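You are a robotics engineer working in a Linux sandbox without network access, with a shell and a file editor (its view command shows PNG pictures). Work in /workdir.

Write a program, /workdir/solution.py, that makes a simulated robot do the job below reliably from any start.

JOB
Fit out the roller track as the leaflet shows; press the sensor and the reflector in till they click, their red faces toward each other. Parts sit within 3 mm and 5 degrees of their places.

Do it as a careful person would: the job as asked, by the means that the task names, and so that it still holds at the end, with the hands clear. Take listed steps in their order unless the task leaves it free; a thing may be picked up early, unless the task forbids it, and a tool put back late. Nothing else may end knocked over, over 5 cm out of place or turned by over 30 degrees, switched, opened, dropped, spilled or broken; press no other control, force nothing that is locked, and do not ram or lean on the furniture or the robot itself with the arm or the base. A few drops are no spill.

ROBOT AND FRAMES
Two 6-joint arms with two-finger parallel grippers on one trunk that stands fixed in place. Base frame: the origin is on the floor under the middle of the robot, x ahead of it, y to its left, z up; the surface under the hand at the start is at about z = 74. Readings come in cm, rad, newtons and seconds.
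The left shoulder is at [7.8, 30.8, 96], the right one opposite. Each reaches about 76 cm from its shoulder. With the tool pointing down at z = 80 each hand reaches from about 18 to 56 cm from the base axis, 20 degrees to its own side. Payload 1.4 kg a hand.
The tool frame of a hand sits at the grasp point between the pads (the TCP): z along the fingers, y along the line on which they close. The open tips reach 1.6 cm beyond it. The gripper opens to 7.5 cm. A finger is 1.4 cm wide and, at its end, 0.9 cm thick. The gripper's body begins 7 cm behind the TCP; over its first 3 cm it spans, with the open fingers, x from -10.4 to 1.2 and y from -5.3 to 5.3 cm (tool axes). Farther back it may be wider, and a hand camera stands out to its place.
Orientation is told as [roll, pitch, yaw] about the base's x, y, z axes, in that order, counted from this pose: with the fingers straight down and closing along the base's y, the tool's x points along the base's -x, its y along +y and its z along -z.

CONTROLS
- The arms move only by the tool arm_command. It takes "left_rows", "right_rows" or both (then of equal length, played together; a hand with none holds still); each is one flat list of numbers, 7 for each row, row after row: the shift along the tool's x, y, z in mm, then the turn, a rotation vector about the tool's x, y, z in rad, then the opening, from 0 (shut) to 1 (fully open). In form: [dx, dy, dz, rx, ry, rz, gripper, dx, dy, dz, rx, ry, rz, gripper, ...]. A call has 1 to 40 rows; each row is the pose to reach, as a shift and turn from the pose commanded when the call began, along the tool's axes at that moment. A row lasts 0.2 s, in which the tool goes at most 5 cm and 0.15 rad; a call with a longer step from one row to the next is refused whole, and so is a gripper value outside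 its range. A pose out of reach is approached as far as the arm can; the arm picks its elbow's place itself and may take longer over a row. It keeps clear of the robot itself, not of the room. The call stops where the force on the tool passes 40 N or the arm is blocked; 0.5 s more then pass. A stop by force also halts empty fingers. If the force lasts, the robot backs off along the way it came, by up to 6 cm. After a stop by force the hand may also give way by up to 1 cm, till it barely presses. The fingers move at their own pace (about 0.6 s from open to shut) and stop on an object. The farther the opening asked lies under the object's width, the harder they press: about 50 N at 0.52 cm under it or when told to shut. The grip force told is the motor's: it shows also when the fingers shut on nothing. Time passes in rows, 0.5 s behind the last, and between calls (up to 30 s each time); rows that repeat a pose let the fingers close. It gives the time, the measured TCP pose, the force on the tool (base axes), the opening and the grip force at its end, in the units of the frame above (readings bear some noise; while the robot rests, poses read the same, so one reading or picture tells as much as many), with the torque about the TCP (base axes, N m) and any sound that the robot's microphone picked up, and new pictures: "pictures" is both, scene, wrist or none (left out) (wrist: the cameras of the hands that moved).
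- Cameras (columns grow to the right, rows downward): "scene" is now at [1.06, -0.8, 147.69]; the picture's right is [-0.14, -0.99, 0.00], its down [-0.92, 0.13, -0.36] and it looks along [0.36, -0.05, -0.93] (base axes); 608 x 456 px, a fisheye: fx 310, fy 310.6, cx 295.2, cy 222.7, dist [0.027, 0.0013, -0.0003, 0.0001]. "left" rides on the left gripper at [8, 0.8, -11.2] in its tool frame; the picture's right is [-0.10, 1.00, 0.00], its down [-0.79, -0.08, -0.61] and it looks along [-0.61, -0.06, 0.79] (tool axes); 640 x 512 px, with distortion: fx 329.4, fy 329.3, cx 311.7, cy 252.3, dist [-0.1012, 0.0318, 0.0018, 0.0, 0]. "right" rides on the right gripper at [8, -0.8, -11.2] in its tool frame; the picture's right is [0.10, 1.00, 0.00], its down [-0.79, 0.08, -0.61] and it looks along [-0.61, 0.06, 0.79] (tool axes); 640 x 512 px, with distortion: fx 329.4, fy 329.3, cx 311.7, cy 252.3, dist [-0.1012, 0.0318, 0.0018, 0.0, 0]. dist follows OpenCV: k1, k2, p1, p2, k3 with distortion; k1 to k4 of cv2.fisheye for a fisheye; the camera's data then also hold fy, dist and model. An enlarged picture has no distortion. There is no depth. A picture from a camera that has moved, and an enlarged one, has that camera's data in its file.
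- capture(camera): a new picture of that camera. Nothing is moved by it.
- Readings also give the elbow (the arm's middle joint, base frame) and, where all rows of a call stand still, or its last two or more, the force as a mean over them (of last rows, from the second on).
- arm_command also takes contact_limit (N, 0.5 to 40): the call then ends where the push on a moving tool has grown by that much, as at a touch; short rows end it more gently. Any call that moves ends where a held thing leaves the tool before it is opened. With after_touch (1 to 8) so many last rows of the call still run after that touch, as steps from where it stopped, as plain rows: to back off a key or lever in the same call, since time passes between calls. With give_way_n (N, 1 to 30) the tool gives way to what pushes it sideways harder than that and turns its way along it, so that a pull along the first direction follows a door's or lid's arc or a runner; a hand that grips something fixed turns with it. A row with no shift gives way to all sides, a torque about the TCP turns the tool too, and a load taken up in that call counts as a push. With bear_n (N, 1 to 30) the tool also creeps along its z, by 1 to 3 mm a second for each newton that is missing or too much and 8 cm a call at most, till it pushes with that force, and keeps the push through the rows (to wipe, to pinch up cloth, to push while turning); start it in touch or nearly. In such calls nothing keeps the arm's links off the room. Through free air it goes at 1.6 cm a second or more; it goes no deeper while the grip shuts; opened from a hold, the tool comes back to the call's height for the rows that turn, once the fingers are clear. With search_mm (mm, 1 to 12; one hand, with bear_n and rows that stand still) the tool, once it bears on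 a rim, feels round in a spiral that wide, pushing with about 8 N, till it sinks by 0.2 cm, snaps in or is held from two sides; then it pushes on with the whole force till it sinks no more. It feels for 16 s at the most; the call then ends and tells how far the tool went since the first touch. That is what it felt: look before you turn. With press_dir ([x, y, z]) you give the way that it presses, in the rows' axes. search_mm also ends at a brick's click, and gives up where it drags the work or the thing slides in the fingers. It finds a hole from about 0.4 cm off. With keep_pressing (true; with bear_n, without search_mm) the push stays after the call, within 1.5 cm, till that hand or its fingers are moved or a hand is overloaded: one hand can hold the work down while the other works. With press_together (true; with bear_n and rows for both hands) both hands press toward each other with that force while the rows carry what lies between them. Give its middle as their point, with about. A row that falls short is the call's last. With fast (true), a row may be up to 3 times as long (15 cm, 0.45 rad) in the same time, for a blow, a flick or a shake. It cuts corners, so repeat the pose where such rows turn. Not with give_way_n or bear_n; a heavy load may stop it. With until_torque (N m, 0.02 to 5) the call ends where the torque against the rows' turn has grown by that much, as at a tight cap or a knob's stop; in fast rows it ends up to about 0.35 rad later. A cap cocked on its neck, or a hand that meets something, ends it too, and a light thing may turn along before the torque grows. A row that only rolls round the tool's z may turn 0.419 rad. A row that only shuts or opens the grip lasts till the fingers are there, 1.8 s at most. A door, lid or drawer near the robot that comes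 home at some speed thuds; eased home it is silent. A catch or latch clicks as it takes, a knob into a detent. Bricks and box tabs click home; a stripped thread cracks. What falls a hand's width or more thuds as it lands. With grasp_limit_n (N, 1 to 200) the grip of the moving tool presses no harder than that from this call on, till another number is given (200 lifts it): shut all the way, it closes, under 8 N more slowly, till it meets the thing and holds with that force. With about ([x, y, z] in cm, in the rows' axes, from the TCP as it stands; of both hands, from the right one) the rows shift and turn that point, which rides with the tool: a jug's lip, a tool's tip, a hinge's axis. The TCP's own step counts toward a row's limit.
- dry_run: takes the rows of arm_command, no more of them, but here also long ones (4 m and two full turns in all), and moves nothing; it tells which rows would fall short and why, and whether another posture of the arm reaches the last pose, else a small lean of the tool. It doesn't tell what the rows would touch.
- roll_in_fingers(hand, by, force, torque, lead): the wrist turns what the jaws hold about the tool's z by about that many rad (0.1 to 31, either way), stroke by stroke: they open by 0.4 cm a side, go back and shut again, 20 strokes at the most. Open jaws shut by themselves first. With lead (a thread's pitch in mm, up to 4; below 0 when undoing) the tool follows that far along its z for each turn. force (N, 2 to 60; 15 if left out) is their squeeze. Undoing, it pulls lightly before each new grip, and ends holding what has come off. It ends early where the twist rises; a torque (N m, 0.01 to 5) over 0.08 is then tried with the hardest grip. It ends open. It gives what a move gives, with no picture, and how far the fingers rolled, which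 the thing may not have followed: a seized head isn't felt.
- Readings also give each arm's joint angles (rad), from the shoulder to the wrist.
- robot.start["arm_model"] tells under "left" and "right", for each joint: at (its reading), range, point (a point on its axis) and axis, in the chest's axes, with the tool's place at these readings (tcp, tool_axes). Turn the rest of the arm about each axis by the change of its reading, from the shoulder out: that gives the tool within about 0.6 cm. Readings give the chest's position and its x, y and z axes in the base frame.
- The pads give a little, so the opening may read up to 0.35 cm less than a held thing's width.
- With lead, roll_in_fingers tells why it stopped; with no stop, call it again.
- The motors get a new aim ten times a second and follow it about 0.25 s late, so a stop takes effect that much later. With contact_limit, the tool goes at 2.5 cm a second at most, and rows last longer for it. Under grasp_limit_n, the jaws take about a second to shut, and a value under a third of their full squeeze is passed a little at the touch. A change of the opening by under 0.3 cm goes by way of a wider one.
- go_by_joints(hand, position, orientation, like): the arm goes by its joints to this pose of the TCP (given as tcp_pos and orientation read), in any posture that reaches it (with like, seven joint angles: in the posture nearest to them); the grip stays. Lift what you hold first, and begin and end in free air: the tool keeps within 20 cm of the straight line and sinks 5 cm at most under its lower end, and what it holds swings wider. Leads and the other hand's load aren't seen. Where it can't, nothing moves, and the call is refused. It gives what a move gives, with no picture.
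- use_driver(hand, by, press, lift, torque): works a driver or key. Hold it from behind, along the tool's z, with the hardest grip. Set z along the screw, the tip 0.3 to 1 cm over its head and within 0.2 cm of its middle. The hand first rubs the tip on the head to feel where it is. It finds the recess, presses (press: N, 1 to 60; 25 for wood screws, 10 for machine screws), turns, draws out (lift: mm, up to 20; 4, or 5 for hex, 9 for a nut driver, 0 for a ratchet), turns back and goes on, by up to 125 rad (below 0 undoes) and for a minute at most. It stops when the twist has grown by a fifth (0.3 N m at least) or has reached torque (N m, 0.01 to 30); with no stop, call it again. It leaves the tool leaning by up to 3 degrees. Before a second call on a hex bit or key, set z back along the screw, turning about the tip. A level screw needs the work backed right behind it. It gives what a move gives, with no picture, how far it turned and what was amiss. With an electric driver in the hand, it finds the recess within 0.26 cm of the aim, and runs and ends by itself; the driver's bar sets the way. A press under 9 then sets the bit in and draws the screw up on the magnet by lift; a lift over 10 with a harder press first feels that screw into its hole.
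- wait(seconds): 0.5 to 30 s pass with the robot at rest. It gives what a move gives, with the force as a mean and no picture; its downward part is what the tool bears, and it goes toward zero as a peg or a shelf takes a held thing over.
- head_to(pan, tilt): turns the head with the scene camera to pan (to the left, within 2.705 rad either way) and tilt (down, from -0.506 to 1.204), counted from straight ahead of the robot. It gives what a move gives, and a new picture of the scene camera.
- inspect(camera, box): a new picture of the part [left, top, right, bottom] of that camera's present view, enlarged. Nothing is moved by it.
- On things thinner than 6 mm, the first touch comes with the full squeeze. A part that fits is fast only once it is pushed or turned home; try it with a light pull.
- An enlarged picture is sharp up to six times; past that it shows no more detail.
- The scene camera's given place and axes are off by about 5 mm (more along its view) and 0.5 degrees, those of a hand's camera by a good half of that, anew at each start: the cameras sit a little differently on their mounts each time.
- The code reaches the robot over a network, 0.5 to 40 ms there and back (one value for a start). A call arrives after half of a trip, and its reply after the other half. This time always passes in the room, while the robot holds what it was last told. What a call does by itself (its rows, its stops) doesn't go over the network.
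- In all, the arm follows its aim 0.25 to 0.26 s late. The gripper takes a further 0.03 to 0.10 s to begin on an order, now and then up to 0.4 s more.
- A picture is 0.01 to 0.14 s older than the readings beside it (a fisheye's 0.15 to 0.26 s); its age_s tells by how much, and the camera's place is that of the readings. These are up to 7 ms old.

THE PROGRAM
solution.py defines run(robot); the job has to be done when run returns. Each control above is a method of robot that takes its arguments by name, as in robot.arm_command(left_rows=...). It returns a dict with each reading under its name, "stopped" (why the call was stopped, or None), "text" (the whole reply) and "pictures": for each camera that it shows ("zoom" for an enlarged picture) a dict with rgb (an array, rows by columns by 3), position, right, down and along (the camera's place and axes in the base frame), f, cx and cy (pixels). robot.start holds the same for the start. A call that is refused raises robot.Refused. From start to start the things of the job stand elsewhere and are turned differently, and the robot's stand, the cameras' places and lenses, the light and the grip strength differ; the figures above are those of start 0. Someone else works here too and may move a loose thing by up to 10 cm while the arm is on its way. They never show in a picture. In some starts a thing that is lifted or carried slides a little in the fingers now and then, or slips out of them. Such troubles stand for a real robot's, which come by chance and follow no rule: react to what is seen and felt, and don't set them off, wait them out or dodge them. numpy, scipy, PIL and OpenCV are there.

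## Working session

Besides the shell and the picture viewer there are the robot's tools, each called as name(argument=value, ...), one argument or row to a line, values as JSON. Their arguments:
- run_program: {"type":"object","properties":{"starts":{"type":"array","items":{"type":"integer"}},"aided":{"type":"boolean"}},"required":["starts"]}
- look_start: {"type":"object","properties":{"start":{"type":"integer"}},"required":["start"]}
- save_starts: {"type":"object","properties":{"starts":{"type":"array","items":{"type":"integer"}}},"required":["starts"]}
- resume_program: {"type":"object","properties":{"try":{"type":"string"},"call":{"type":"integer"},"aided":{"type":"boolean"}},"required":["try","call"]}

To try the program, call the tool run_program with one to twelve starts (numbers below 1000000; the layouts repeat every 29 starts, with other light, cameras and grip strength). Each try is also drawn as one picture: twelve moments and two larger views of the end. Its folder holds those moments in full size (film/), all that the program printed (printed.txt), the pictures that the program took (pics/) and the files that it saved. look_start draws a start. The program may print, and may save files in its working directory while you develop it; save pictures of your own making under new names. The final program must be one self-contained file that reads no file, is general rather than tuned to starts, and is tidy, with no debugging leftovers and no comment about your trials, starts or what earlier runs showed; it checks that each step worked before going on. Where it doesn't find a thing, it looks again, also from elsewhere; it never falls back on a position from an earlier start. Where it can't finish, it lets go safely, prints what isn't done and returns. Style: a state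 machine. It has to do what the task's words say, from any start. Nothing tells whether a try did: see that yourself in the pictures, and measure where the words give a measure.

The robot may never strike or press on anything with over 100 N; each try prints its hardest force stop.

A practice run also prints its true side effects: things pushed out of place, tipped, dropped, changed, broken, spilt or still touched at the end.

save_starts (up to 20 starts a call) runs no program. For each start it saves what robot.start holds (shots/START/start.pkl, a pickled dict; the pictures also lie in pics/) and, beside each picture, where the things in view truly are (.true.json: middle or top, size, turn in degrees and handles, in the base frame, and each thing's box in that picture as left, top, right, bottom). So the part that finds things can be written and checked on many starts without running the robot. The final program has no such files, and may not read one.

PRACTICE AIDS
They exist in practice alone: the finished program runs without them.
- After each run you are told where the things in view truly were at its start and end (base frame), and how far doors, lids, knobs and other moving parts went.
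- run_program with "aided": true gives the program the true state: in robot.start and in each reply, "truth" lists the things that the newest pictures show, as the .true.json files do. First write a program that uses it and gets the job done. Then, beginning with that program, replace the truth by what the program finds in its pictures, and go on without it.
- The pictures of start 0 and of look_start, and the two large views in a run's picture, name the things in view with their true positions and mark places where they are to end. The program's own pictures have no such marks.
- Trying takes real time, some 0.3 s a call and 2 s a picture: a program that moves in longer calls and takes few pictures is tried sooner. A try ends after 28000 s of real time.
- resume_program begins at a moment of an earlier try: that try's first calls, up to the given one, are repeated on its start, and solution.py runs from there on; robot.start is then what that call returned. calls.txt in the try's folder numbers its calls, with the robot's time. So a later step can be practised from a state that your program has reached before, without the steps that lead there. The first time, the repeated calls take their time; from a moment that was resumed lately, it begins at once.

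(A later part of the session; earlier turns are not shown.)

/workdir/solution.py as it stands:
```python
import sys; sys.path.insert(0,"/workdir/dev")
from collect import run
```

```bash
cd /workdir; cat src/10_geometry.py src/20_shapes.py; cat build.py src/devlog.py
```

```text
"""Fits out the roller track: rollers, side guides, end stop, sensor and reflector.

The head camera finds the track and the loose parts. The track then serves as the world frame
(origin under its middle, on the bench; x across it, y along it, z up) and as the target on which
the arms are calibrated. Every part is measured again by the hand's camera before it is gripped,
while it is held over its place, and after it has been let go. Lengths are in cm, angles in rad.
"""
import functools
import itertools

import cv2
import numpy as np
from scipy.spatial import ConvexHull
from scipy.spatial.transform import Rotation

# ---------------------------------------------------------------------------------- geometry

DEG = np.pi / 180
X, Y, Z = np.eye(3)
TOOL_DOWN = np.diag([-1.0, 1.0, -1.0])


def turn(vector):
    """Rotation matrix (or matrices) of a rotation vector."""
    return Rotation.from_rotvec(vector).as_matrix()


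def turn_vector(matrix):
    return Rotation.from_matrix(matrix).as_rotvec()


def pose(at=(0, 0, 0), axes=np.eye(3)):
    """4 x 4 pose (or poses) from a position and a rotation matrix."""
    at, axes = np.asarray(at, float), np.asarray(axes, float)
    out = np.zeros(np.broadcast_shapes(at.shape[:-1], axes.shape[:-2]) + (4, 4))
    out[..., :3, :3], out[..., :3, 3], out[..., 3, 3] = axes, at, 1
    return out


def inverse(frame):
    return np.linalg.inv(frame)


def place(frame, points):
    """Points given in a frame (or in each of several), in the parent's coordinates."""
    return np.asarray(points) @ np.swapaxes(frame[..., :3, :3], -1, -2) + frame[..., None, :3, 3]


def local(frame, point):
    return (point - frame[:3, 3]) @ frame[:3, :3]


def raised(frame, height):
    return pose(np.multiply.outer(height, Z)) @ frame


def nudged(frame, step):
    """The frame shifted by step[:3] and turned about its own origin by step[3:] (world axes)."""
    return pose(frame[..., :3, 3] + step[..., :3], turn(step[..., 3:]) @ frame[..., :3, :3])


def gap(goal, frame):
    """The step that nudges the frame onto the goal."""
    spin = turn_vector(goal[..., :3, :3] @ np.swapaxes(frame[..., :3, :3], -1, -2))
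    return np.concatenate([goal[..., :3, 3] - frame[..., :3, 3], spin], -1)


def spread(shift, degrees, axes=np.eye(3)):
    """Covariance of a pose, from standard deviations along and about the given axes."""
    root = np.kron(np.eye(2), axes) * np.r_[np.ones(3) * shift, np.ones(3) * degrees * DEG]
    return root @ root.T


def levered(covariance, arm):
    """The covariance of a rigid body's pose, told for a point that lies `arm` farther on."""
    lever = np.eye(6)
    lever[:3, 3:] = np.cross(np.eye(3), arm).T
    return lever @ covariance @ lever.T


def unit(vector):
    return vector / (np.linalg.norm(vector, axis=-1, keepdims=True) + 1e-12)


def span(low, high, step):
    """Evenly spaced values from low to high, both included, at most `step` apart."""
    return np.linspace(low, high, int(np.ceil(abs(high - low) / step - 1e-9)) + 1)


def lattice(xs, ys, zs):
    return np.stack(np.meshgrid(xs, ys, zs, indexing="ij"), -1).reshape(-1, 3).astype(float)


# ------------------------------------------------------------------------------------ shapes


class Solid:
    """A convex body with a paint."""

    def __init__(self, *corners, paint=None):
        self.corners, self.paint = np.vstack(corners).astype(float), paint
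        self.hull, self.centre = ConvexHull(self.corners), self.corners.mean(0)
        self.radius = np.linalg.norm(self.corners - self.centre, axis=1).max()
        distinct = np.unique(np.round(self.hull.equations, 5), axis=0, return_index=True)[1]
        self.normals, self.offsets = self.hull.equations[distinct, :3], self.hull.equations[distinct, 3]

    def holds(self, points):
        return (points @ self.normals.T + self.offsets).max(-1) < 0

    def hides(self, eye, points):
        """Which of the points lie behind this body, seen from the eye."""
        start = self.normals @ eye + self.offsets + 0.03
        end = points @ self.normals.T + self.offsets + 0.03
        cross = start / np.where(np.abs(start - end) < 1e-9, 1e-9, start - end)
        enters = np.where((start > 0) & (end <= 0), cross, 0).max(1)
        leaves = np.where((start <= 0) & (end > 0), cross, 1).min(1)
        return (enters < leaves) & ~((start > 0) & (end > 0)).any(1)

    def edge_samples(self, step):
        """Rows of point, direction, the two faces' normals and weight, along all edges."""
        rows, planes = [], self.hull.equations[:, :3]
        for face, triangle in enumerate(self.hull.simplices):
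            for corner, other in enumerate(self.hull.neighbors[face]):
                if other > face and planes[face] @ planes[other] < 0.9999:
                    a, b = self.corners[np.delete(triangle, corner)]
                    length = np.linalg.norm(b - a)
                    count = max(1, round(length / step))
                    rest = np.r_[(b - a) / length, planes[face], planes[other], min(1, length / step)]
                    rows += [np.r_[a + (b - a) * (k + 0.5) / count, rest] for k in range(count)]
        return np.array(rows)

    def face_samples(self, step):
        """Rows of point and normal, spread evenly over the faces."""
        triangles = self.corners[self.hull.simplices]
        sides = triangles[:, 1:] - triangles[:, :1]
        areas = np.cumsum(np.linalg.norm(np.cross(sides[:, 0], sides[:, 1]), axis=1)) / 2
        count = int(areas[-1] / step**2) + 24
        face = np.searchsorted(areas, (np.arange(count) + 0.5) / count * areas[-1])
        mix = np.outer(np.arange(count) + 0.5, [0.754878, 0.569840]) % 1
        mix = np.where(mix.sum(1, keepdims=True) > 1, 1 - mix, mix)
        points = triangles[face, 0] + (mix[:, :, None] * sides[face]).sum(1)
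        return np.c_[points, self.hull.equations[face, :3]]


class Shape:
    """A union of solids, with samples of its edges and of its painted faces."""

    def __init__(self, solids, step=0.3, outline_only=False):
        self.solids, self.step = solids, step
        self.corners = np.vstack([solid.corners for solid in solids])
        edges, faces, paints = [], [np.zeros((0, 6))], []
        for solid in solids:
            rows = solid.edge_samples(step)
            point, left, right = rows[:, :3], rows[:, 6:9], rows[:, 9:12]
            a, b, c = (self.holds(point + 0.02 * way, solid) for way in (left - right, right - left, left + right))
            edges.append(rows[(~a & ~b & ~c) | ((a ^ b) & c)])
            if solid.paint:
                rows = solid.face_samples(1.5 * step)
                faces.append(rows[~self.holds(rows[:, :3] + 0.03 * rows[:, 3:], solid)])
                paints += [solid.paint] * len(faces[-1])
        edges, faces = np.vstack(edges), np.vstack(faces)
        self.points, self.directions, self.lefts, self.rights = (edges[:, k:k + 3] for k in (0, 3, 6, 9))
        self.weights = edges[:, 12]
        self.creases = ((self.lefts * self.rights).sum(1) < 0.85) & (not outline_only)
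        self.spots, self.spot_normals, self.paints = faces[:, :3], faces[:, 3:], np.array(paints)

    def holds(self, points, but=None):
        inside = np.zeros(len(points), bool)
        for solid in self.solids:
            if solid is not but:
                inside |= solid.holds(points)
        return inside

    def unhidden(self, eye, points, picked):
        index = np.nonzero(picked)[0]
        sights = unit(points[index] - eye)
        for solid in self.solids:
            toward = solid.centre - eye
            near = np.nonzero(toward @ toward - (sights @ toward) ** 2 < solid.radius**2)[0]
            if len(near):
                hidden = near[solid.hides(eye, points[index[near]])]
                index, sights = np.delete(index, hidden), np.delete(sights, hidden, 0)
        return index

    def edges_seen(self, eye):
        sight = unit(eye - self.points)
        a, b = (self.lefts * sight).sum(1), (self.rights * sight).sum(1)
        return self.unhidden(eye, self.points, ((a > 0) ^ (b > 0)) | ((a > 0.15) & (b > 0.15) & self.creases))

    def spots_seen(self, eye):
        return self.unhidden(eye, self.spots, (self.spot_normals * unit(eye - self.spots)).sum(1) > 0.3)


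def box(x, y, z):
    """Corners of a box; each argument is a range, or half a length about zero."""
    return lattice(*[(-side, side) if np.isscalar(side) else side for side in (x, y, z)])


def ring(centre, radius, axis=2, count=16):
    angles = np.arange(count) * 2 * np.pi / count
    flat = np.c_[np.cos(angles), np.sin(angles), np.zeros(count)]
    return np.asarray(centre) + radius * np.roll(flat, axis + 1, axis=1)


def rod(x_from, x_to, radius, paint, z=0.0, count=16):
    """A cylinder along x."""
    return Solid(*[ring((x, 0, z), radius, 0, count) for x in (x_from, x_to)], paint=paint)


RAIL_TOP = 5.5
NOTCHES = [13.3 - 4 * k for k in range(7)]
STOP_SLOT, SOCKET_Y, SOCKET_X, POST_TOP = -14.3, -10.7, 7.4, 6.2


def track_solids():
    solids = [Solid(box(8.77, 18.26, (0, 0.8)))]
    cuts = [(y, 0.36, 1.33) for y in NOTCHES] + [(STOP_SLOT, 0.455, 2.75)]
    highs, lows = [16.3] + [y - half for y, half, _ in cuts], [y + half for y, half, _ in cuts] + [-16.3]
    for side in (-1, 1):
        teeth = (side * 4.41, side * 5.24)
        solids.append(Solid(box((side * 5.24, side * 5.99), 16.3, (0.8, RAIL_TOP))))
        for low, high in zip(lows, highs):
            crown = (low + 0.18 * (low > -16), high - 0.18 * (high < 16))
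            solids.append(Solid(box(teeth, (low, high), (0.8, 5.28)), box(teeth, crown, (5.4, RAIL_TOP))))
        solids += [Solid(box(teeth, (y - half, y + half), (0.8, RAIL_TOP - depth))) for y, half, depth in cuts]
        for y in (11.3, -8.7):
            levels = ((RAIL_TOP, 0.245), (6.48, 0.245), (6.68, 0.1))
            solids.append(Solid(*[ring((side * 5.2, y, z), radius) for z, radius in levels]))
        solids += [Solid(*[ring((side * 7.6, y, z), 0.42) for z in (0.8, 1.17)]) for y in (-17.1, 17.1)]
    for x, (low, high), half_x, half_y in ((-SOCKET_X, (-8.49, -6.11), 0.55, 0.56), (SOCKET_X, (6.29, 8.5), 0.28, 0.955)):
        hole, tall = (SOCKET_Y - half_y, SOCKET_Y + half_y), (0.8, POST_TOP)
        solids += [Solid(box((low, high), (SOCKET_Y + side * half_y, SOCKET_Y + side * 1.39), tall)) for side in (-1, 1)]
        solids += [Solid(box(wall, hole, tall)) for wall in ((low, x - half_x), (x + half_x, high))]
        solids.append(Solid(box((x - half_x, x + half_x), hole, (0.8, POST_TOP - 1.1))))
    return solids


def fixture_solids():
    """The roller tray and the holder strip, which are bolted to the bench beside the track."""
    solids = [Solid(box((-10.5, 14.45), (23.3, 43.25), (0, 0.6))), Solid(box((-8.0, 16.9), (-41.05, -35.9), (0, 0.6)))]
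    solids += [Solid(box(0.37, 0.17, (0.6, 1.0)) + at) for at in lattice([-7.5, -0.9, 4.9, 11.5], 24.9 + 2.4 * np.arange(8), [0])]
    solids += [Solid(box(1.07, 1.39, (0.6, 1.8)) + (x, -38.5, 0)) for x in (-4.1, 1.3)]
    solids += [Solid(box(0.59, 0.34, (0.6, 1.75)) + at) for at in lattice([6.6, 13.4], [-39.3, -37.7], [0])]
    return solids + [Solid(*[ring((x, y, z), 0.42) for z in (0.6, 0.97)]) for x, y in ((2, 28.5), (2, 38.1), (-6.9, -38.5), (15.9, -38.5))]


TRACK = Shape(track_solids(), step=0.4)
FIXTURES = Shape(TRACK.solids + fixture_solids(), step=0.4)
PALLET = [Solid(box((-9.0, 15.1), (51.2, 80), (0, 3.0))), Solid(box((-3.5, 10), (52.0, 54.5), (0, 6.5)))]
NEXT_BENCH = [Solid(box((-35, 45), (-75, -53), (0, 5.5)))]
LEAFLET = Shape([Solid(box((0, 0.3), 21.1, (0.15, 0.15)), box((14.7, 15.0), 21.1, (25.5, 25.5)))], step=1.0, outline_only=True)
LEAFLET_BULK = [Solid(box((-0.1, 20), 21.2, (0, 0)), box((14.5, 20), 21.2, (26.5, 26.5)))]
BENCH_X, BENCH_Y = (-15.1, 40.0), (-48.5, 62.0)
BENCH_TOP = Shape([Solid(box((-15.1, 60), (-48.5, 90), (-3, 0)))], step=1.0)
TRACK_BULK = ([Solid(box((side * 4.41, side * 5.99), 16.3, (0, RAIL_TOP))) for side in (-1, 1)]
              + [Solid(box((side * 6.1, side * 8.5), (SOCKET_Y - 1.39, SOCKET_Y + 1.39), (0, POST_TOP))) for side in (-1, 1)])


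def roller_shape(paint):
    return Shape([rod(-4.0, 4.0, 1.08, paint, count=28), rod(-4.15, 4.15, 0.9, "black", count=20), rod(-5.1, 5.1, 0.3, None)])


def guide_shape():
    body = Solid(box(0.8, 13.15, 0.9), box(0.4, 14.0, 0.9), paint="yellow")
    holes = [Solid(*[ring((0, y, z), 0.29, count=12) for z in (-0.91, 0.91)], paint="dark") for y in (-10, 10)]
    return Shape([body] + holes, step=0.4)


def stop_shape():
    return Shape([Solid(box(5.1, 0.4, 2.7), box(4.8, 0.4, 3.0), paint="orange")])


def sensor_shape():
    return Shape([Solid(box(0.99, 0.96, (0, 3.25)), paint="blue"),
                  Solid(box((0.38, 1.03), 0.67, (1.0, 3.28)), paint="glass"),
                  Solid(box(0.5, 0.5, (-1.05, 0)), paint="dark"),
                  rod(-1.78, -0.9, 0.4, None, z=1.05)], step=0.2)


def reflector_shape():
    return Shape([Solid(box(0.5, 1.48, (0, 3.85)), paint="white"),
                  Solid(box((-0.55, -0.4), 1.2, (0.8, 3.65)), paint="glass"),
                  Solid(box(0.25, 0.9, (-1.0, 0)), paint="dark")], step=0.2)


# The gripper in its tool frame. A finger is given with its inner face at y = 0.
FINGER_SECTIONS = [box((-0.52, 0.68), (0.0, 0.27), (1.6, 1.6)), box((-2.63, 0.66), (0.03, 0.75), (-1.02, -1.02)),
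                   box((-5.42, 0.70), (0.33, 1.94), (-4.0, -4.0)), box((-9.5, 0.7), (0.3, 2.4), (-5.3, -7.0))]
PALM = Solid(box((-10.0, 0.9), 4.6, (-9.0, -6.8)), box((-7.5, -1.3), 3.1, (-14.0, -9.0)))


def finger_solids(width, sections=4):
    pieces = list(zip(FINGER_SECTIONS, FINGER_SECTIONS[1:sections]))
    return [Solid(*[(end + Y * width / 2) * (1, side, 1) for end in piece]) for side in (-1, 1) for piece in pieces]


import glob,sys,re
final=len(sys.argv)>1 and sys.argv[1]=='final'
txt=''.join(open(f).read() for f in sorted(glob.glob('/workdir/src/[0-9]*.py')))
if final:
    txt=''.join(l for l in txt.splitlines(True) if not l.rstrip().endswith('# DEV')).rstrip()+'\n'
    open('/workdir/solution.py','w').write(txt)
else:
    open('/workdir/dev/lib.py','w').write(txt+'\n'+open('/workdir/src/devlog.py').read())
    if len(sys.argv)>1: open('/workdir/solution.py','w').write('import sys; sys.path.insert(0,"/workdir/dev")\nfrom %s import run\n'%sys.argv[1])
class _Log:
    def call(s,*a): pass
LOG=_Log()
```

```bash
cd /workdir; cat src/30_vision.py
```

```text
# ------------------------------------------------------------------------------------ vision


def camera_pose(picture):
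    axes = np.array([picture["right"], picture["down"], picture["along"]]).T
    return pose(picture["position"], Rotation.from_matrix(axes).as_matrix())


def lens(picture, rays):
    """Pixels of the camera's own, distorted picture for rays in its axes."""
    x, y = rays[..., 0] / rays[..., 2], rays[..., 1] / rays[..., 2]
    k, square = picture.get("dist"), x * x + y * y
    if picture.get("model") == "fisheye":
        radius = np.sqrt(square) + 1e-12
        angle = np.arctan(radius)
        scale = angle * np.polyval([k[3], k[2], k[1], k[0], 1], angle**2) / radius
        x, y = x * scale, y * scale
    elif k is not None:
        scale = np.polyval([k[4], k[1], k[0], 1], square)
        x, y = (x * scale + 2 * k[2] * x * y + k[3] * (square + 2 * x * x),
                y * scale + 2 * k[3] * x * y + k[2] * (square + 2 * y * y))
    return np.stack([picture["f"] * x + picture["cx"], picture.get("fy", picture["f"]) * y + picture["cy"]], -1)


def sample(image, pixels, how=cv2.INTER_LINEAR, outside=0.0):
    """The image's values at an array of pixels."""
    flat = pixels.reshape(-1, 2).astype(np.float32)
    padded = np.pad(flat, ((0, -len(flat) % 256 + 256), (0, 0))).reshape(-1, 256, 2)
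    values = cv2.remap(image, padded, None, how, borderValue=(outside,) * 4)
    return values.reshape((-1,) + image.shape[2:])[:len(flat)].reshape(pixels.shape[:-1] + image.shape[2:])


def ramp(values, zero, one):
    return np.clip((values - zero) / (one - zero), 0, 1)


def mosaic(wide, pieces, f=1300.0):
    """One picture out of enlarged pieces of a wide one, with their brightness evened out."""
    frames = [np.array([[-p["cx"], -p["cy"]], [p["rgb"].shape[1] - p["cx"], p["rgb"].shape[0] - p["cy"]]]) * f / p["f"] for p in pieces]
    low, high = np.min(frames, (0, 1)), np.max(frames, (0, 1))
    columns, rows = (high - low).astype(int)
    total, weight = np.zeros((rows, columns, 3), np.float32), np.full((rows, columns, 1), 1e-6, np.float32)
    for piece in pieces:
        height, width = piece["rgb"].shape[:2]
        probes = lattice(span(8, width - 8, 12), span(8, height - 8, 12), [0])
        rays = (probes - (piece["cx"], piece["cy"], -piece["f"])) / piece["f"]
        gain = np.median((sample(wide["rgb"], lens(wide, rays)) + 1.0) / (sample(piece["rgb"], probes[:, :2]) + 1.0), 0)
        scale = f / piece["f"]
        warp = np.array([[scale, 0, -low[0] - scale * piece["cx"]], [0, scale, -low[1] - scale * piece["cy"]]])
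        feather = np.minimum.outer(*[np.minimum(np.arange(n), np.arange(n)[::-1]) ** 2 for n in (height, width)]).astype(np.float32)
        feather = cv2.warpAffine(feather, warp, (columns, rows))[..., None]
        total += feather * gain * cv2.warpAffine(piece["rgb"], warp, (columns, rows), flags=cv2.INTER_CUBIC, borderMode=cv2.BORDER_REPLICATE)
        weight += feather
    return {"rgb": np.clip(total / weight, 0, 255).astype(np.uint8), "f": f, "cx": -low[0], "cy": -low[1], "blank": weight[..., 0] < 9}


def doubled(normals):
    """Directions with their angle doubled, so that opposite ones become equal."""
    return np.c_[normals[:, 0] ** 2 - normals[:, 1] ** 2, 2 * normals[:, 0] * normals[:, 1]].astype(np.float32)


class View:
    """A picture with its lens distortion removed, the camera's pose, and what blocks its sight."""

    def __init__(self, picture, camera, tint=(1, 1, 1)):
        border = 0 if picture.get("dist") is None else 24
        rows, columns = picture["rgb"].shape[:2]
        self.camera, self.tint, self.f = camera, np.float32(tint), float(picture["f"])
        self.centre = np.array([picture["cx"], picture["cy"]]) + border
        self.size = (rows + 2 * border, columns + 2 * border)
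        source = lens(picture, self.rays(0, self.size[0], 0, self.size[1])).astype(np.float32)
        self.rgb = cv2.remap(picture["rgb"], source, None, cv2.INTER_CUBIC, borderMode=cv2.BORDER_REPLICATE)
        self.tones = cv2.GaussianBlur(16 * np.sqrt(self.rgb.astype(np.float32) + 8), (0, 0), 0.6)
        blank = ((source < 3) | (source > (columns - 4, rows - 4))).any(-1) | picture.get("blank", False)
        self.void = 9 * blank.astype(np.float32)
        self.nearness = self.void
        self.known = np.zeros(self.size + (3,), np.float32)
        self.cache = {}

    def rays(self, top, bottom, left, right):
        u, v = np.meshgrid(np.arange(left, right) - self.centre[0], np.arange(top, bottom) - self.centre[1])
        return np.dstack([u / self.f, v / self.f, np.ones(u.shape)]).astype(np.float32)

    @property
    def eye(self):
        return self.camera[:3, 3]

    def project(self, points):
        """Pixels and depths of world points."""
        seen = local(self.camera, points)
        depth = np.maximum(seen[..., 2], 0.2)
        return seen[..., :2] / depth[..., None] * self.f + self.centre, depth

    def block(self, things):
        """Note what stands in the way: pairs of a pose and solids. Nearness is one over depth."""
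        nearness = self.void.copy()
        for frame, solids in things:
            into = inverse(self.camera) @ frame
            for solid in solids:
                pixels, depth = self.project(place(frame, solid.corners))
                low, high = np.zeros(2), np.array(self.size[::-1])
                if depth.min() > 0.2:
                    low, high = np.maximum(low, pixels.min(0)), np.minimum(high, pixels.max(0) + 2)
                (left, top), (right, bottom) = low.astype(int), high.astype(int)
                if left >= right or top >= bottom or depth.max() <= 0.2:
                    continue
                normals = solid.normals @ into[:3, :3].T
                heights = solid.offsets - normals @ into[:3, 3]
                slopes = self.rays(top, bottom, left, right) @ (-normals / (heights[:, None] + 1e-9)).T.astype(np.float32)
                front = slopes[..., heights > 0].min(-1, initial=9)
                back = slopes[..., heights <= 0].max(-1, initial=0)
                window = nearness[top:bottom, left:right]
                np.maximum(window, np.where(front > back, front, 0), out=window)
        self.nearness = cv2.dilate(nearness, np.ones((7, 7), np.uint8))
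        return self

    def explain(self, shapes, faces):
        """Note the edges of known shapes, and printed faces, so that they are not taken for parts."""
        for frame, shape in shapes:
            index = shape.edges_seen(local(frame, self.eye))
            index = index[self.shows(place(frame, shape.points[index]))]
            points, half = place(frame, shape.points[index]), shape.directions[index] @ frame[:3, :3].T
            values = doubled(self.edge_normals(points, half)[1]).tolist()
            ends = [self.project(points + way * shape.step * shape.weights[index, None] * half)[0] for way in (-0.5, 0.5)]
            for a, b, value in zip(*np.round(ends).astype(int).tolist(), values):
                cv2.line(self.known, a, b, value + [0], 3)
        self.cache.pop("grain", None)
        for corners in faces:
            pixels, depth = self.project(corners)
            if depth.min() > 1:
                cv2.fillConvexPoly(self.known, cv2.convexHull(np.round(pixels).astype(np.int32)), (0, 0, 1))
        return self

    def novelty(self, pixels, normals):
        """How far edges at these pixels are left unexplained by what is known, from 0 to 1."""
        known = sample(self.known, pixels, cv2.INTER_NEAREST)
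        return 1 - np.maximum(ramp((known[:, :2] * doubled(normals)).sum(1), 0.5, 0.8), 0.7 * known[:, 2])

    def shows(self, points, slack=0.4):
        pixels, depth = self.project(points)
        return sample(self.nearness, pixels, cv2.INTER_NEAREST, 9) * np.maximum(depth - slack, 0.2) < 1

    def edge_normals(self, points, directions):
        pixels = self.project(points)[0]
        along = unit(self.project(points + 0.02 * directions)[0] - pixels)
        return pixels, along[..., ::-1] * (-1, 1)

    def edges_near(self, pixels, normals, reach):
        """Offset and contrast of the likeliest edge across each pixel, within `reach` pixels."""
        steps = span(-reach - 1, reach + 1, 0.5)
        lines = pixels[:, None] + steps[:, None] * normals[:, None]
        along = normals[:, None, ::-1] * (1, -1)
        profile = sum(sample(self.tones, lines + k * along, cv2.INTER_CUBIC) for k in (-1.5, 0, 1.5)) / 3
        slope = np.sqrt(((profile[:, 2:] - profile[:, :-2]) ** 2).mean(-1))
        before, here, after = slope[:, :-2], slope[:, 1:-1], slope[:, 2:]
        steps = steps[2:-2]
        merit = ((here >= before) & (here > after)) * np.sqrt(here) * np.exp(-0.5 * (steps / (0.6 * reach)) ** 2)
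        best = (np.arange(len(pixels)), merit.argmax(1))
        found = merit[best] > 0
        fine = 0.25 * (before - after)[best] / np.minimum((before - 2 * here + after)[best], -1e-6)
        return steps[best[1]] + np.where(found, fine, 0), here[best] * found

    def grain(self, blur):
        """Edge direction (as a doubled angle) times edge strength, blurred by so many pixels."""
        if "grain" not in self.cache:
            dx, dy = cv2.Sobel(self.tones, -1, 1, 0) / 8, cv2.Sobel(self.tones, -1, 0, 1) / 8
            grain = np.dstack([(dx * dx - dy * dy).mean(-1), (2 * dx * dy).mean(-1)])
            self.cache["grain"] = grain / ((dx * dx + dy * dy).mean(-1, keepdims=True) + 9) * (self.void == 0)[..., None]
            explained = np.maximum(ramp((unit(grain) * self.known[..., :2]).sum(-1), 0.5, 0.8), self.known[..., 2])
            self.cache["grain"] *= 1 - 0.85 * explained[..., None]
        return cv2.GaussianBlur(self.cache["grain"], (0, 0), blur)

    def measure_tint(self):
        """The camera's colour cast, from the track's grey rails; None if too little of them shows."""
        points = lattice([-5.7, 5.7], span(-15, 15, 0.4), [RAIL_TOP])
        colours = sample(self.rgb, self.project(points[self.shows(points)])[0]) + 1.0
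        return np.median(colours / colours.mean(1, keepdims=True), 0) if len(colours) > 30 else None

    def paint(self, name):
        """How much each pixel looks like the paint, from 0 to 1."""
        if "hsv" not in self.cache:
            self.cache["hsv"] = cv2.split(cv2.cvtColor(cv2.GaussianBlur(self.rgb / self.tint, (3, 3), 0), cv2.COLOR_RGB2HSV))
        if name not in self.cache:
            hue, saturation, value = self.cache["hsv"]
            if name in HUES:
                middle, half = HUES[name]
                off = np.abs((hue - middle + 180) % 360 - 180)
                likeness = ramp(off, half + 6, half) * ramp(saturation, 0.35, 0.5) * ramp(value, 20, 35)
            elif name in ("black", "dark"):
                likeness = ramp(value, 85, 55) if name == "black" else ramp(value, 130, 85)
            elif name == "mat":
                likeness = ramp(np.abs(hue - 145), 55, 40) * ramp(saturation, 0.1, 0.18)
            elif name == "white":
                likeness = ramp(saturation, 0.5, 0.3) * (1 - 0.7 * self.paint("mat")) * (0.6 * ramp(value, 40, 70) + 0.4 * ramp(value, 110, 170))
            else:
                likeness = ramp(saturation, 0.32, 0.22) * (1 - self.paint("mat")) * ramp(value, 35, 60)
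            self.cache[name] = likeness.astype(np.float32)
        return self.cache[name]


HUES = {"red": (0, 10), "glass": (5, 22), "orange": (13, 8), "yellow": (46, 10), "blue": (212, 14)}


class Fit:
    """A shape's pose as a view shows it."""

    def __init__(self, frame, covariance, edges=0.0, paint=0.0, share=0.0):
        self.pose, self.covariance = frame, covariance
        self.edges, self.paint, self.share = edges, paint, share

    @property
    def merit(self):
        return self.edges * self.paint * self.share**0.3


def fit(view, shape, start, covariance, reaches=(8, 5, 3, 2, 2), expected=None):
    """Draw a shape's edges onto those of the picture, with a prior about `expected`."""
    frame, prior = start, np.linalg.inv(covariance)
    expected = start if expected is None else expected
    firmness, eye, seen = prior, np.full(3, np.inf), None
    for reach in reaches:
        if np.linalg.norm(local(frame, view.eye) - eye) > 0.4:
            eye = local(frame, view.eye)
            seen = shape.edges_seen(eye)
        index = seen[view.shows(place(frame, shape.points[seen]))]
        if len(index) < 8:
            return Fit(start, covariance)
        pixels, normals = view.edge_normals(place(frame, shape.points[index]), shape.directions[index] @ frame[:3, :3].T)
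        offsets, contrast = view.edges_near(pixels, normals, reach)
        targets = pixels + offsets[:, None] * normals
        weights = shape.weights[index] * contrast**2 / (contrast**2 + 25)
        for _ in range(3):
            points = place(frame, shape.points[index])
            pixels, depth = view.project(points)
            misses = ((targets - pixels) * normals).sum(1)
            pull = np.c_[normals * view.f, -((pixels - view.centre) * normals).sum(1)] @ view.camera[:3, :3].T / depth[:, None]
            jacobian = np.c_[pull, np.cross(points - frame[:3, 3], pull)]
            robust = weights / (1 + (misses / (0.25 * reach)) ** 2) / (0.6 * reach) ** 2
            firmness = jacobian.T @ (robust[:, None] * jacobian) + prior
            frame = nudged(frame, np.linalg.solve(firmness, jacobian.T @ (robust * misses) + prior @ gap(expected, frame)))
    counted = shape.weights[index] * view.novelty(pixels, normals)
    matched = counted * contrast**2 / (contrast**2 + 12) * np.exp(-0.5 * (misses / 0.9) ** 2)
    return Fit(frame, np.linalg.inv(firmness), all_round(pixels, normals, matched, counted),
               paint_match(view, shape, frame), shape.weights[index].sum() / shape.weights[seen].sum())


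def all_round(pixels, normals, matched, counted):
    """The share of edges that match, counting for less if one of the four sides has none."""
    outward = pixels - pixels.mean(0)
    normals = normals * np.sign((normals * outward).sum(1, keepdims=True) + 1e-9)
    along, across = np.linalg.eigh(outward.T @ outward)[1].T
    side = np.round(np.arctan2(normals @ across, normals @ along) / (np.pi / 2)).astype(int) % 4
    shares = (np.bincount(side, matched, 4) + 0.6) / (np.bincount(side, counted, 4) + 2)
    return np.sqrt(matched.sum() / (counted.sum() + 8) * np.sqrt(np.prod(np.sort(shares)[:2])))


def paint_match(view, shape, frame):
    """How well the picture has the shape's colours where its faces would be."""
    if not len(shape.spots):
        return 1.0
    index = shape.spots_seen(local(frame, view.eye))
    index = index[view.shows(place(frame, shape.spots[index]))]
    pixels = view.project(place(frame, shape.spots[index]))[0]
    match, total = 0.0, 1e-6
    for name in np.unique(shape.paints[index]):
        values = sample(view.paint(name), pixels[shape.paints[index] == name])
        weight = np.sqrt(len(values))
        match, total = match + weight * values.mean(), total + weight
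    return match / total


def outline_scores(view, grain, shape, frames):
    """How well the picture's edges agree with the shape at each of some nearby poses."""
    middle = frames[len(frames) // 2]
    index = shape.edges_seen(local(middle, view.eye))
    ticks = np.cumsum(shape.weights[index])
    index = index[np.searchsorted(ticks, np.linspace(0.5, ticks[-1] - 0.5, int(min(48 + ticks[-1] / 6, ticks[-1]))))]
    normals = view.edge_normals(place(middle, shape.points[index]), shape.directions[index] @ middle[:3, :3].T)[1]
    into = (inverse(view.camera) @ frames).astype(np.float32)
    points = np.c_[shape.points[index], np.ones(len(index))].T.astype(np.float32)
    x, y, depth = (into[:, row] @ points for row in range(3))
    scale = view.f / np.maximum(depth, 0.5)
    u, v = x * scale + float(view.centre[0]), y * scale + float(view.centre[1])
    shown = cv2.remap(view.nearness, u, v, cv2.INTER_NEAREST, borderValue=9) * (depth - 0.4) < 1
    agreement = cv2.remap(grain, u, v, cv2.INTER_NEAREST) * shown[..., None]
    return agreement.reshape(len(frames), -1) @ doubled(normals).ravel() / (shown.sum(1) + 0.3 * len(index))


def best_apart(shape, frames, scores, count, distance):
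    """The best of the poses, leaving out those that put the shape about where a better one does."""
    order = np.argsort(-scores)[:150 * count]
    size = np.abs(shape.corners).max(0)
    marks, chosen = place(frames[order], np.diag(size)), []
    while len(order) and len(chosen) < count:
        chosen.append(frames[order[0]])
        apart = np.linalg.norm(marks - marks[0], axis=2).max(1) > distance
        order, marks = order[apart], marks[apart]
    return chosen


def fit_widely(view, shape, expected, covariance, tries=3000, count=6):
    """Fit a shape whose pose may be too far off for its edges to be matched at once."""
    steps = np.random.default_rng(0).multivariate_normal(np.zeros(6), 1.3 * covariance, tries)
    frames = nudged(expected, steps)
    frames[tries // 2] = expected
    blur, reaches = (3.5, (10, 7, 5, 3, 2, 2)) if tries > 2000 else (2.0, (5, 4, 3, 2, 2))
    starts = best_apart(shape, frames, outline_scores(view, view.grain(blur), shape, frames), count, 0.1 * blur)
    return max((fit(view, shape, start, covariance, reaches, expected) for start in [expected] + starts), key=lambda found: found.merit)


def search(view, shape, spots, attitudes, count, middle=np.zeros(3), step=0.3):
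    """The poses at which the outline agrees best, trying every attitude with the middle at every spot."""
    spots = spots[view.shows(spots, slack=np.inf)]
    if not len(spots):
        return []
    distance = np.median(view.project(spots)[1])
    grain = view.grain(np.clip(0.55 * step * view.f / distance, 1.0, 4.0))
    cells = np.unique(np.floor(spots[:, :2] / (step * (10 + 0.4 * distance))), axis=0, return_inverse=True)[1].ravel()
    frames, scores = [], []
    for group, attitude in itertools.product(range(cells.max() + 1), attitudes):
        tried = pose(spots[cells == group] - attitude @ middle, attitude)
        score = outline_scores(view, grain, shape, tried)
        best = np.argsort(-score)[:25]
        frames.append(tried[best])
        scores.append(score[best])
    return best_apart(shape, np.vstack(frames), np.concatenate(scores), count, 1.5)
```

```bash
cd /workdir; cat src/40_arm.py
```

```text
# -------------------------------------------------------------------------------------- arms

FULL_OPENING = 7.5
JOINTS = [0, 1, 3, 4, 5, 6]


def subdivided(postures, count):
    return np.vstack([np.linspace(a, b, count, endpoint=False) for a, b in zip(postures, postures[1:])] + [postures[-1]])


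class Chain:
    """Forward and inverse kinematics of one arm in the base frame, for many postures at once."""

    def __init__(self, start, side):
        model = start["arm_model"][side]
        chest = pose(start["chest position"], Rotation.from_matrix(np.transpose(start["chest axes"])).as_matrix())
        self.zero, self.limits = np.array(model["at"])[JOINTS], np.array(model["range"])[JOINTS].T
        self.points = place(chest, np.array(model["point"])[JOINTS])
        self.axes = unit(np.array(model["axis"])[JOINTS] @ chest[:3, :3].T)
        self.tool = chest @ pose(model["tcp"], Rotation.from_matrix(np.transpose(model["tool_axes"])).as_matrix())

    def solve_forward(self, joints):
        """The tool's pose and the Jacobian."""
        link = np.broadcast_to(np.eye(4), joints.shape[:-1] + (4, 4))
        points, axes = [], []
        for k, (point, axis) in enumerate(zip(self.points, self.axes)):
            points.append(link[..., :3, :3] @ point + link[..., :3, 3])
            axes.append(link[..., :3, :3] @ axis)
            spin = turn(np.multiply.outer(joints[..., k] - self.zero[k], axis))
            link = link @ pose(point - spin @ point, spin)
        tool, points, axes = link @ self.tool, np.stack(points, -2), np.stack(axes, -2)
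        return tool, np.swapaxes(np.concatenate([np.cross(axes, tool[..., None, :3, 3] - points), axes], -1), -1, -2)

    def forward(self, joints):
        return self.solve_forward(joints)[0]

    def backward(self, goals, seed):
        """Joint angles for the goals, and for each whether it is reached."""
        joints = np.broadcast_to(seed, goals.shape[:-2] + (6,)).copy()
        scale = np.array([1, 1, 1, 20, 20, 20])
        for _ in range(25):
            tools, jacobian = self.solve_forward(joints)
            miss, jacobian = gap(goals, tools) * scale, jacobian * scale[:, None]
            reached = np.abs(miss).max(-1) < 0.004
            if reached.all():
                break
            across = np.swapaxes(jacobian, -1, -2)
            step = np.linalg.solve(across @ jacobian + 0.5 * np.eye(6), across @ miss[..., None])[..., 0]
            step *= np.minimum(1, 0.45 / (np.abs(step).max(-1, keepdims=True) + 1e-9))
            joints = np.clip(joints + step, self.limits[0] - 0.15, self.limits[1] + 0.15)
        return joints, reached


class Arm:
    """One arm with its gripper and camera, working in the world frame.

    The joints' readings are off by some degrees. These offsets, and the base's place, are
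    learnt from pictures of the track.
    """

    ERROR_SPREAD = np.r_[np.array([1.0, 1.2, 1.5, 3.5, 2.0, 2.5]) * DEG, 0.7, 0.7, 0.3, np.full(3, 0.3 * DEG)]
    PLAY = spread(0.12, 0.3)
    PARKED = np.array([-1.6, 0.05, 1.7, 1.35, np.pi / 2, 0.0])

    def __init__(self, robot, side):
        self.robot, self.side, self.reply = robot, side, robot.start
        self.chain = Chain(robot.start, side)
        self.aim, self.opening = self.joints, FULL_OPENING
        self.mount = inverse(self.chain.forward(self.joints)) @ camera_pose(robot.start["pictures"][side])
        self.mount_spread = levered(spread(0.3, 0.25), -self.mount[:3, 3])
        self.base, self.trim, self.tint, self.sightings = np.eye(4), np.eye(4), (1, 1, 1), []
        self.errors, self.error_spread = np.zeros(12), np.diag(self.ERROR_SPREAD**2)

    def reading(self, name):
        return self.reply[f"{self.side}_{name}"]

    @property
    def joints(self):
        return np.array(self.reading("joint angles"))[JOINTS]

    @property
    def tool(self):
        return self.tool_at(self.joints)

    @property
    def shoulder(self):
        return place(self.base, self.chain.points)[0]

    def tool_at(self, joints):
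        return self.trim @ nudged(self.base, self.errors[6:]) @ self.chain.forward(joints + self.errors[:6])

    def sensitivity(self, joints):
        """How the tool's pose changes with the twelve errors."""
        tool, jacobian = self.chain.solve_forward(joints + self.errors[:6])
        carried = np.eye(6)
        carried[:3, 3:] = np.cross(np.eye(3), self.base[:3, :3] @ tool[:3, 3]).T
        return np.c_[np.kron(np.eye(2), self.base[:3, :3]) @ jacobian, carried]

    def doubt(self):
        """Covariance of the tool's present pose."""
        change = self.sensitivity(self.joints)
        return change @ self.error_spread @ change.T + self.PLAY

    def learn(self, tool, covariance):
        """Take in where the tool was seen to be at the present readings."""
        self.trim = np.eye(4)
        self.sightings.append((self.joints, tool, np.linalg.inv(covariance + self.PLAY)))
        for _ in range(3):
            firmness, pull = np.diag(self.ERROR_SPREAD**-2), -self.errors / self.ERROR_SPREAD**2
            for joints, seen, weight in self.sightings:
                change, miss = self.sensitivity(joints), gap(seen, self.tool_at(joints))
                weight = weight / (1 + miss @ weight @ miss / 30)**0.5
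                firmness, pull = firmness + change.T @ weight @ change, pull + change.T @ weight @ miss
            self.error_spread = np.linalg.inv(firmness)
            self.errors = self.errors + self.error_spread @ pull
        self.trim = tool @ inverse(self.tool)

    def solve(self, tools, seed=None):
        """Readings that put the tool at these poses, and how far (rad) they keep from any limit."""
        goals = inverse(self.trim @ nudged(self.base, self.errors[6:])) @ tools
        if seed is None:
            reach = goals[..., :2, 3] - self.chain.points[0, :2]
            heading = np.arctan2(reach[..., 1], reach[..., 0])
            roll = (np.arctan2(-goals[..., 0, 1], goals[..., 1, 1]) - heading + np.pi) % (2 * np.pi) - np.pi
            up = np.sign(self.chain.axes[:, 2])
            seed = np.stack(np.broadcast_arrays(heading * up[0], 0.6, 1.5, 0.8, np.pi / 2, roll * up[5]), -1)
        joints, reached = self.chain.backward(goals, seed)
        joints = joints - self.errors[:6]
        room = np.minimum(joints - self.chain.limits[0], self.chain.limits[1] - joints)
        room[..., 2] = 0.7 * (room[..., 2] - 0.36)
        return joints, np.where(reached, room.min(-1), -1.0)

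    def play(self, path, **options):
        """Run through a list of postures, one a row. Tells whether the arm got through."""
        for first in range(0, len(path), 40):
            piece = np.asarray(path[first:first + 40])
            steps = inverse(self.chain.forward(self.aim)) @ self.chain.forward(piece)
            rows = np.c_[10 * steps[:, :3, 3], turn_vector(steps[:, :3, :3]), np.full(len(piece), self.opening / FULL_OPENING)]
            self.reply = self.robot.arm_command(**{f"{self.side}_rows": rows.ravel().tolist()}, **options)
            LOG.call(self, piece, options)  # DEV
            halted = bool(self.reply["stopped"]) or "out of reach" in self.reply["text"]
            self.aim = self.joints if halted or "bear_n" in options else piece[-1]
            if halted:
                return False
        return True

    def path(self, postures, pace=1.0):
        """Rows through the postures, by the joints, easing in and out."""
        fine = subdivided(postures, 24)
        tools = self.chain.forward(fine)
        steps = gap(tools[1:], tools[:-1])
        effort = np.maximum(np.linalg.norm(steps[:, :3], axis=1) / 4.2, np.linalg.norm(steps[:, 3:], axis=1) / 0.125)
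        effort = np.r_[0, np.cumsum(np.maximum(effort, np.abs(np.diff(fine, axis=0)).max(1) / 0.15) + 1e-9)] / pace
        count = int(effort[-1]) + 3
        speeds = np.minimum(1, (np.minimum(np.arange(count), np.arange(count)[::-1]) + 1) / 3)
        marks = np.cumsum(speeds) / speeds.sum() * effort[-1]
        return np.stack([np.interp(marks, effort, column) for column in fine.T], -1)

    def glide(self, tool, step=0.6, **options):
        """Go in a straight line, by at most `step` a row. Tells whether the arm got through."""
        way = gap(tool, self.tool)
        count = int(max(np.linalg.norm(way[:3]) / step, np.linalg.norm(way[3:]) / 0.07)) + 1
        joints, room = self.solve(nudged(self.tool, np.outer(np.arange(1, count + 1) / count, way)), self.joints)
        return room.min() > -0.03 and self.play(joints + self.aim - self.joints, **options)

    def settle(self, tool, within=0.04, tries=4, **options):
        """Make up for what the soft joints lag behind, until the readings give this pose."""
        for _ in range(tries):
            miss = gap(tool, self.tool) * (1, 1, 0.5, 10, 10, 10)
            if np.abs(miss).max() < within or not self.glide(nudged(self.tool, 0.8 * gap(tool, self.tool)), **options):
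                break

    def set_opening(self, width):
        self.opening = float(np.clip(width, 0, FULL_OPENING))
        self.play([self.aim] * 4)

    def look(self):
        picture = self.robot.capture(camera=self.side)["pictures"][self.side]
        return View(picture, self.tool @ self.mount, self.tint)

    def hand(self):
        """The gripper, as something that blocks the sight."""
        return self.tool, finger_solids(self.reading("width")) + [PALM]

    def find_mount(self, view):
        """Refine the camera's place on the gripper from the outline of the open fingers."""
        fingers = Shape(finger_solids(self.reading("width"), 3), step=0.15, outline_only=True)
        view.camera = self.mount
        view.nearness = view.void.copy()
        view.nearness[int(view.centre[1] + 0.2 * view.f):] = 9
        found = fit_widely(view, fingers, np.eye(4), self.mount_spread, count=3)
        if found.edges > 0.3:
            self.mount = inverse(found.pose) @ self.mount
            self.mount_spread = found.covariance + spread(0.03, 0.05)
        LOG.fit("mount", view, fingers, found)  # DEV
        view.camera = self.tool @ self.mount
```

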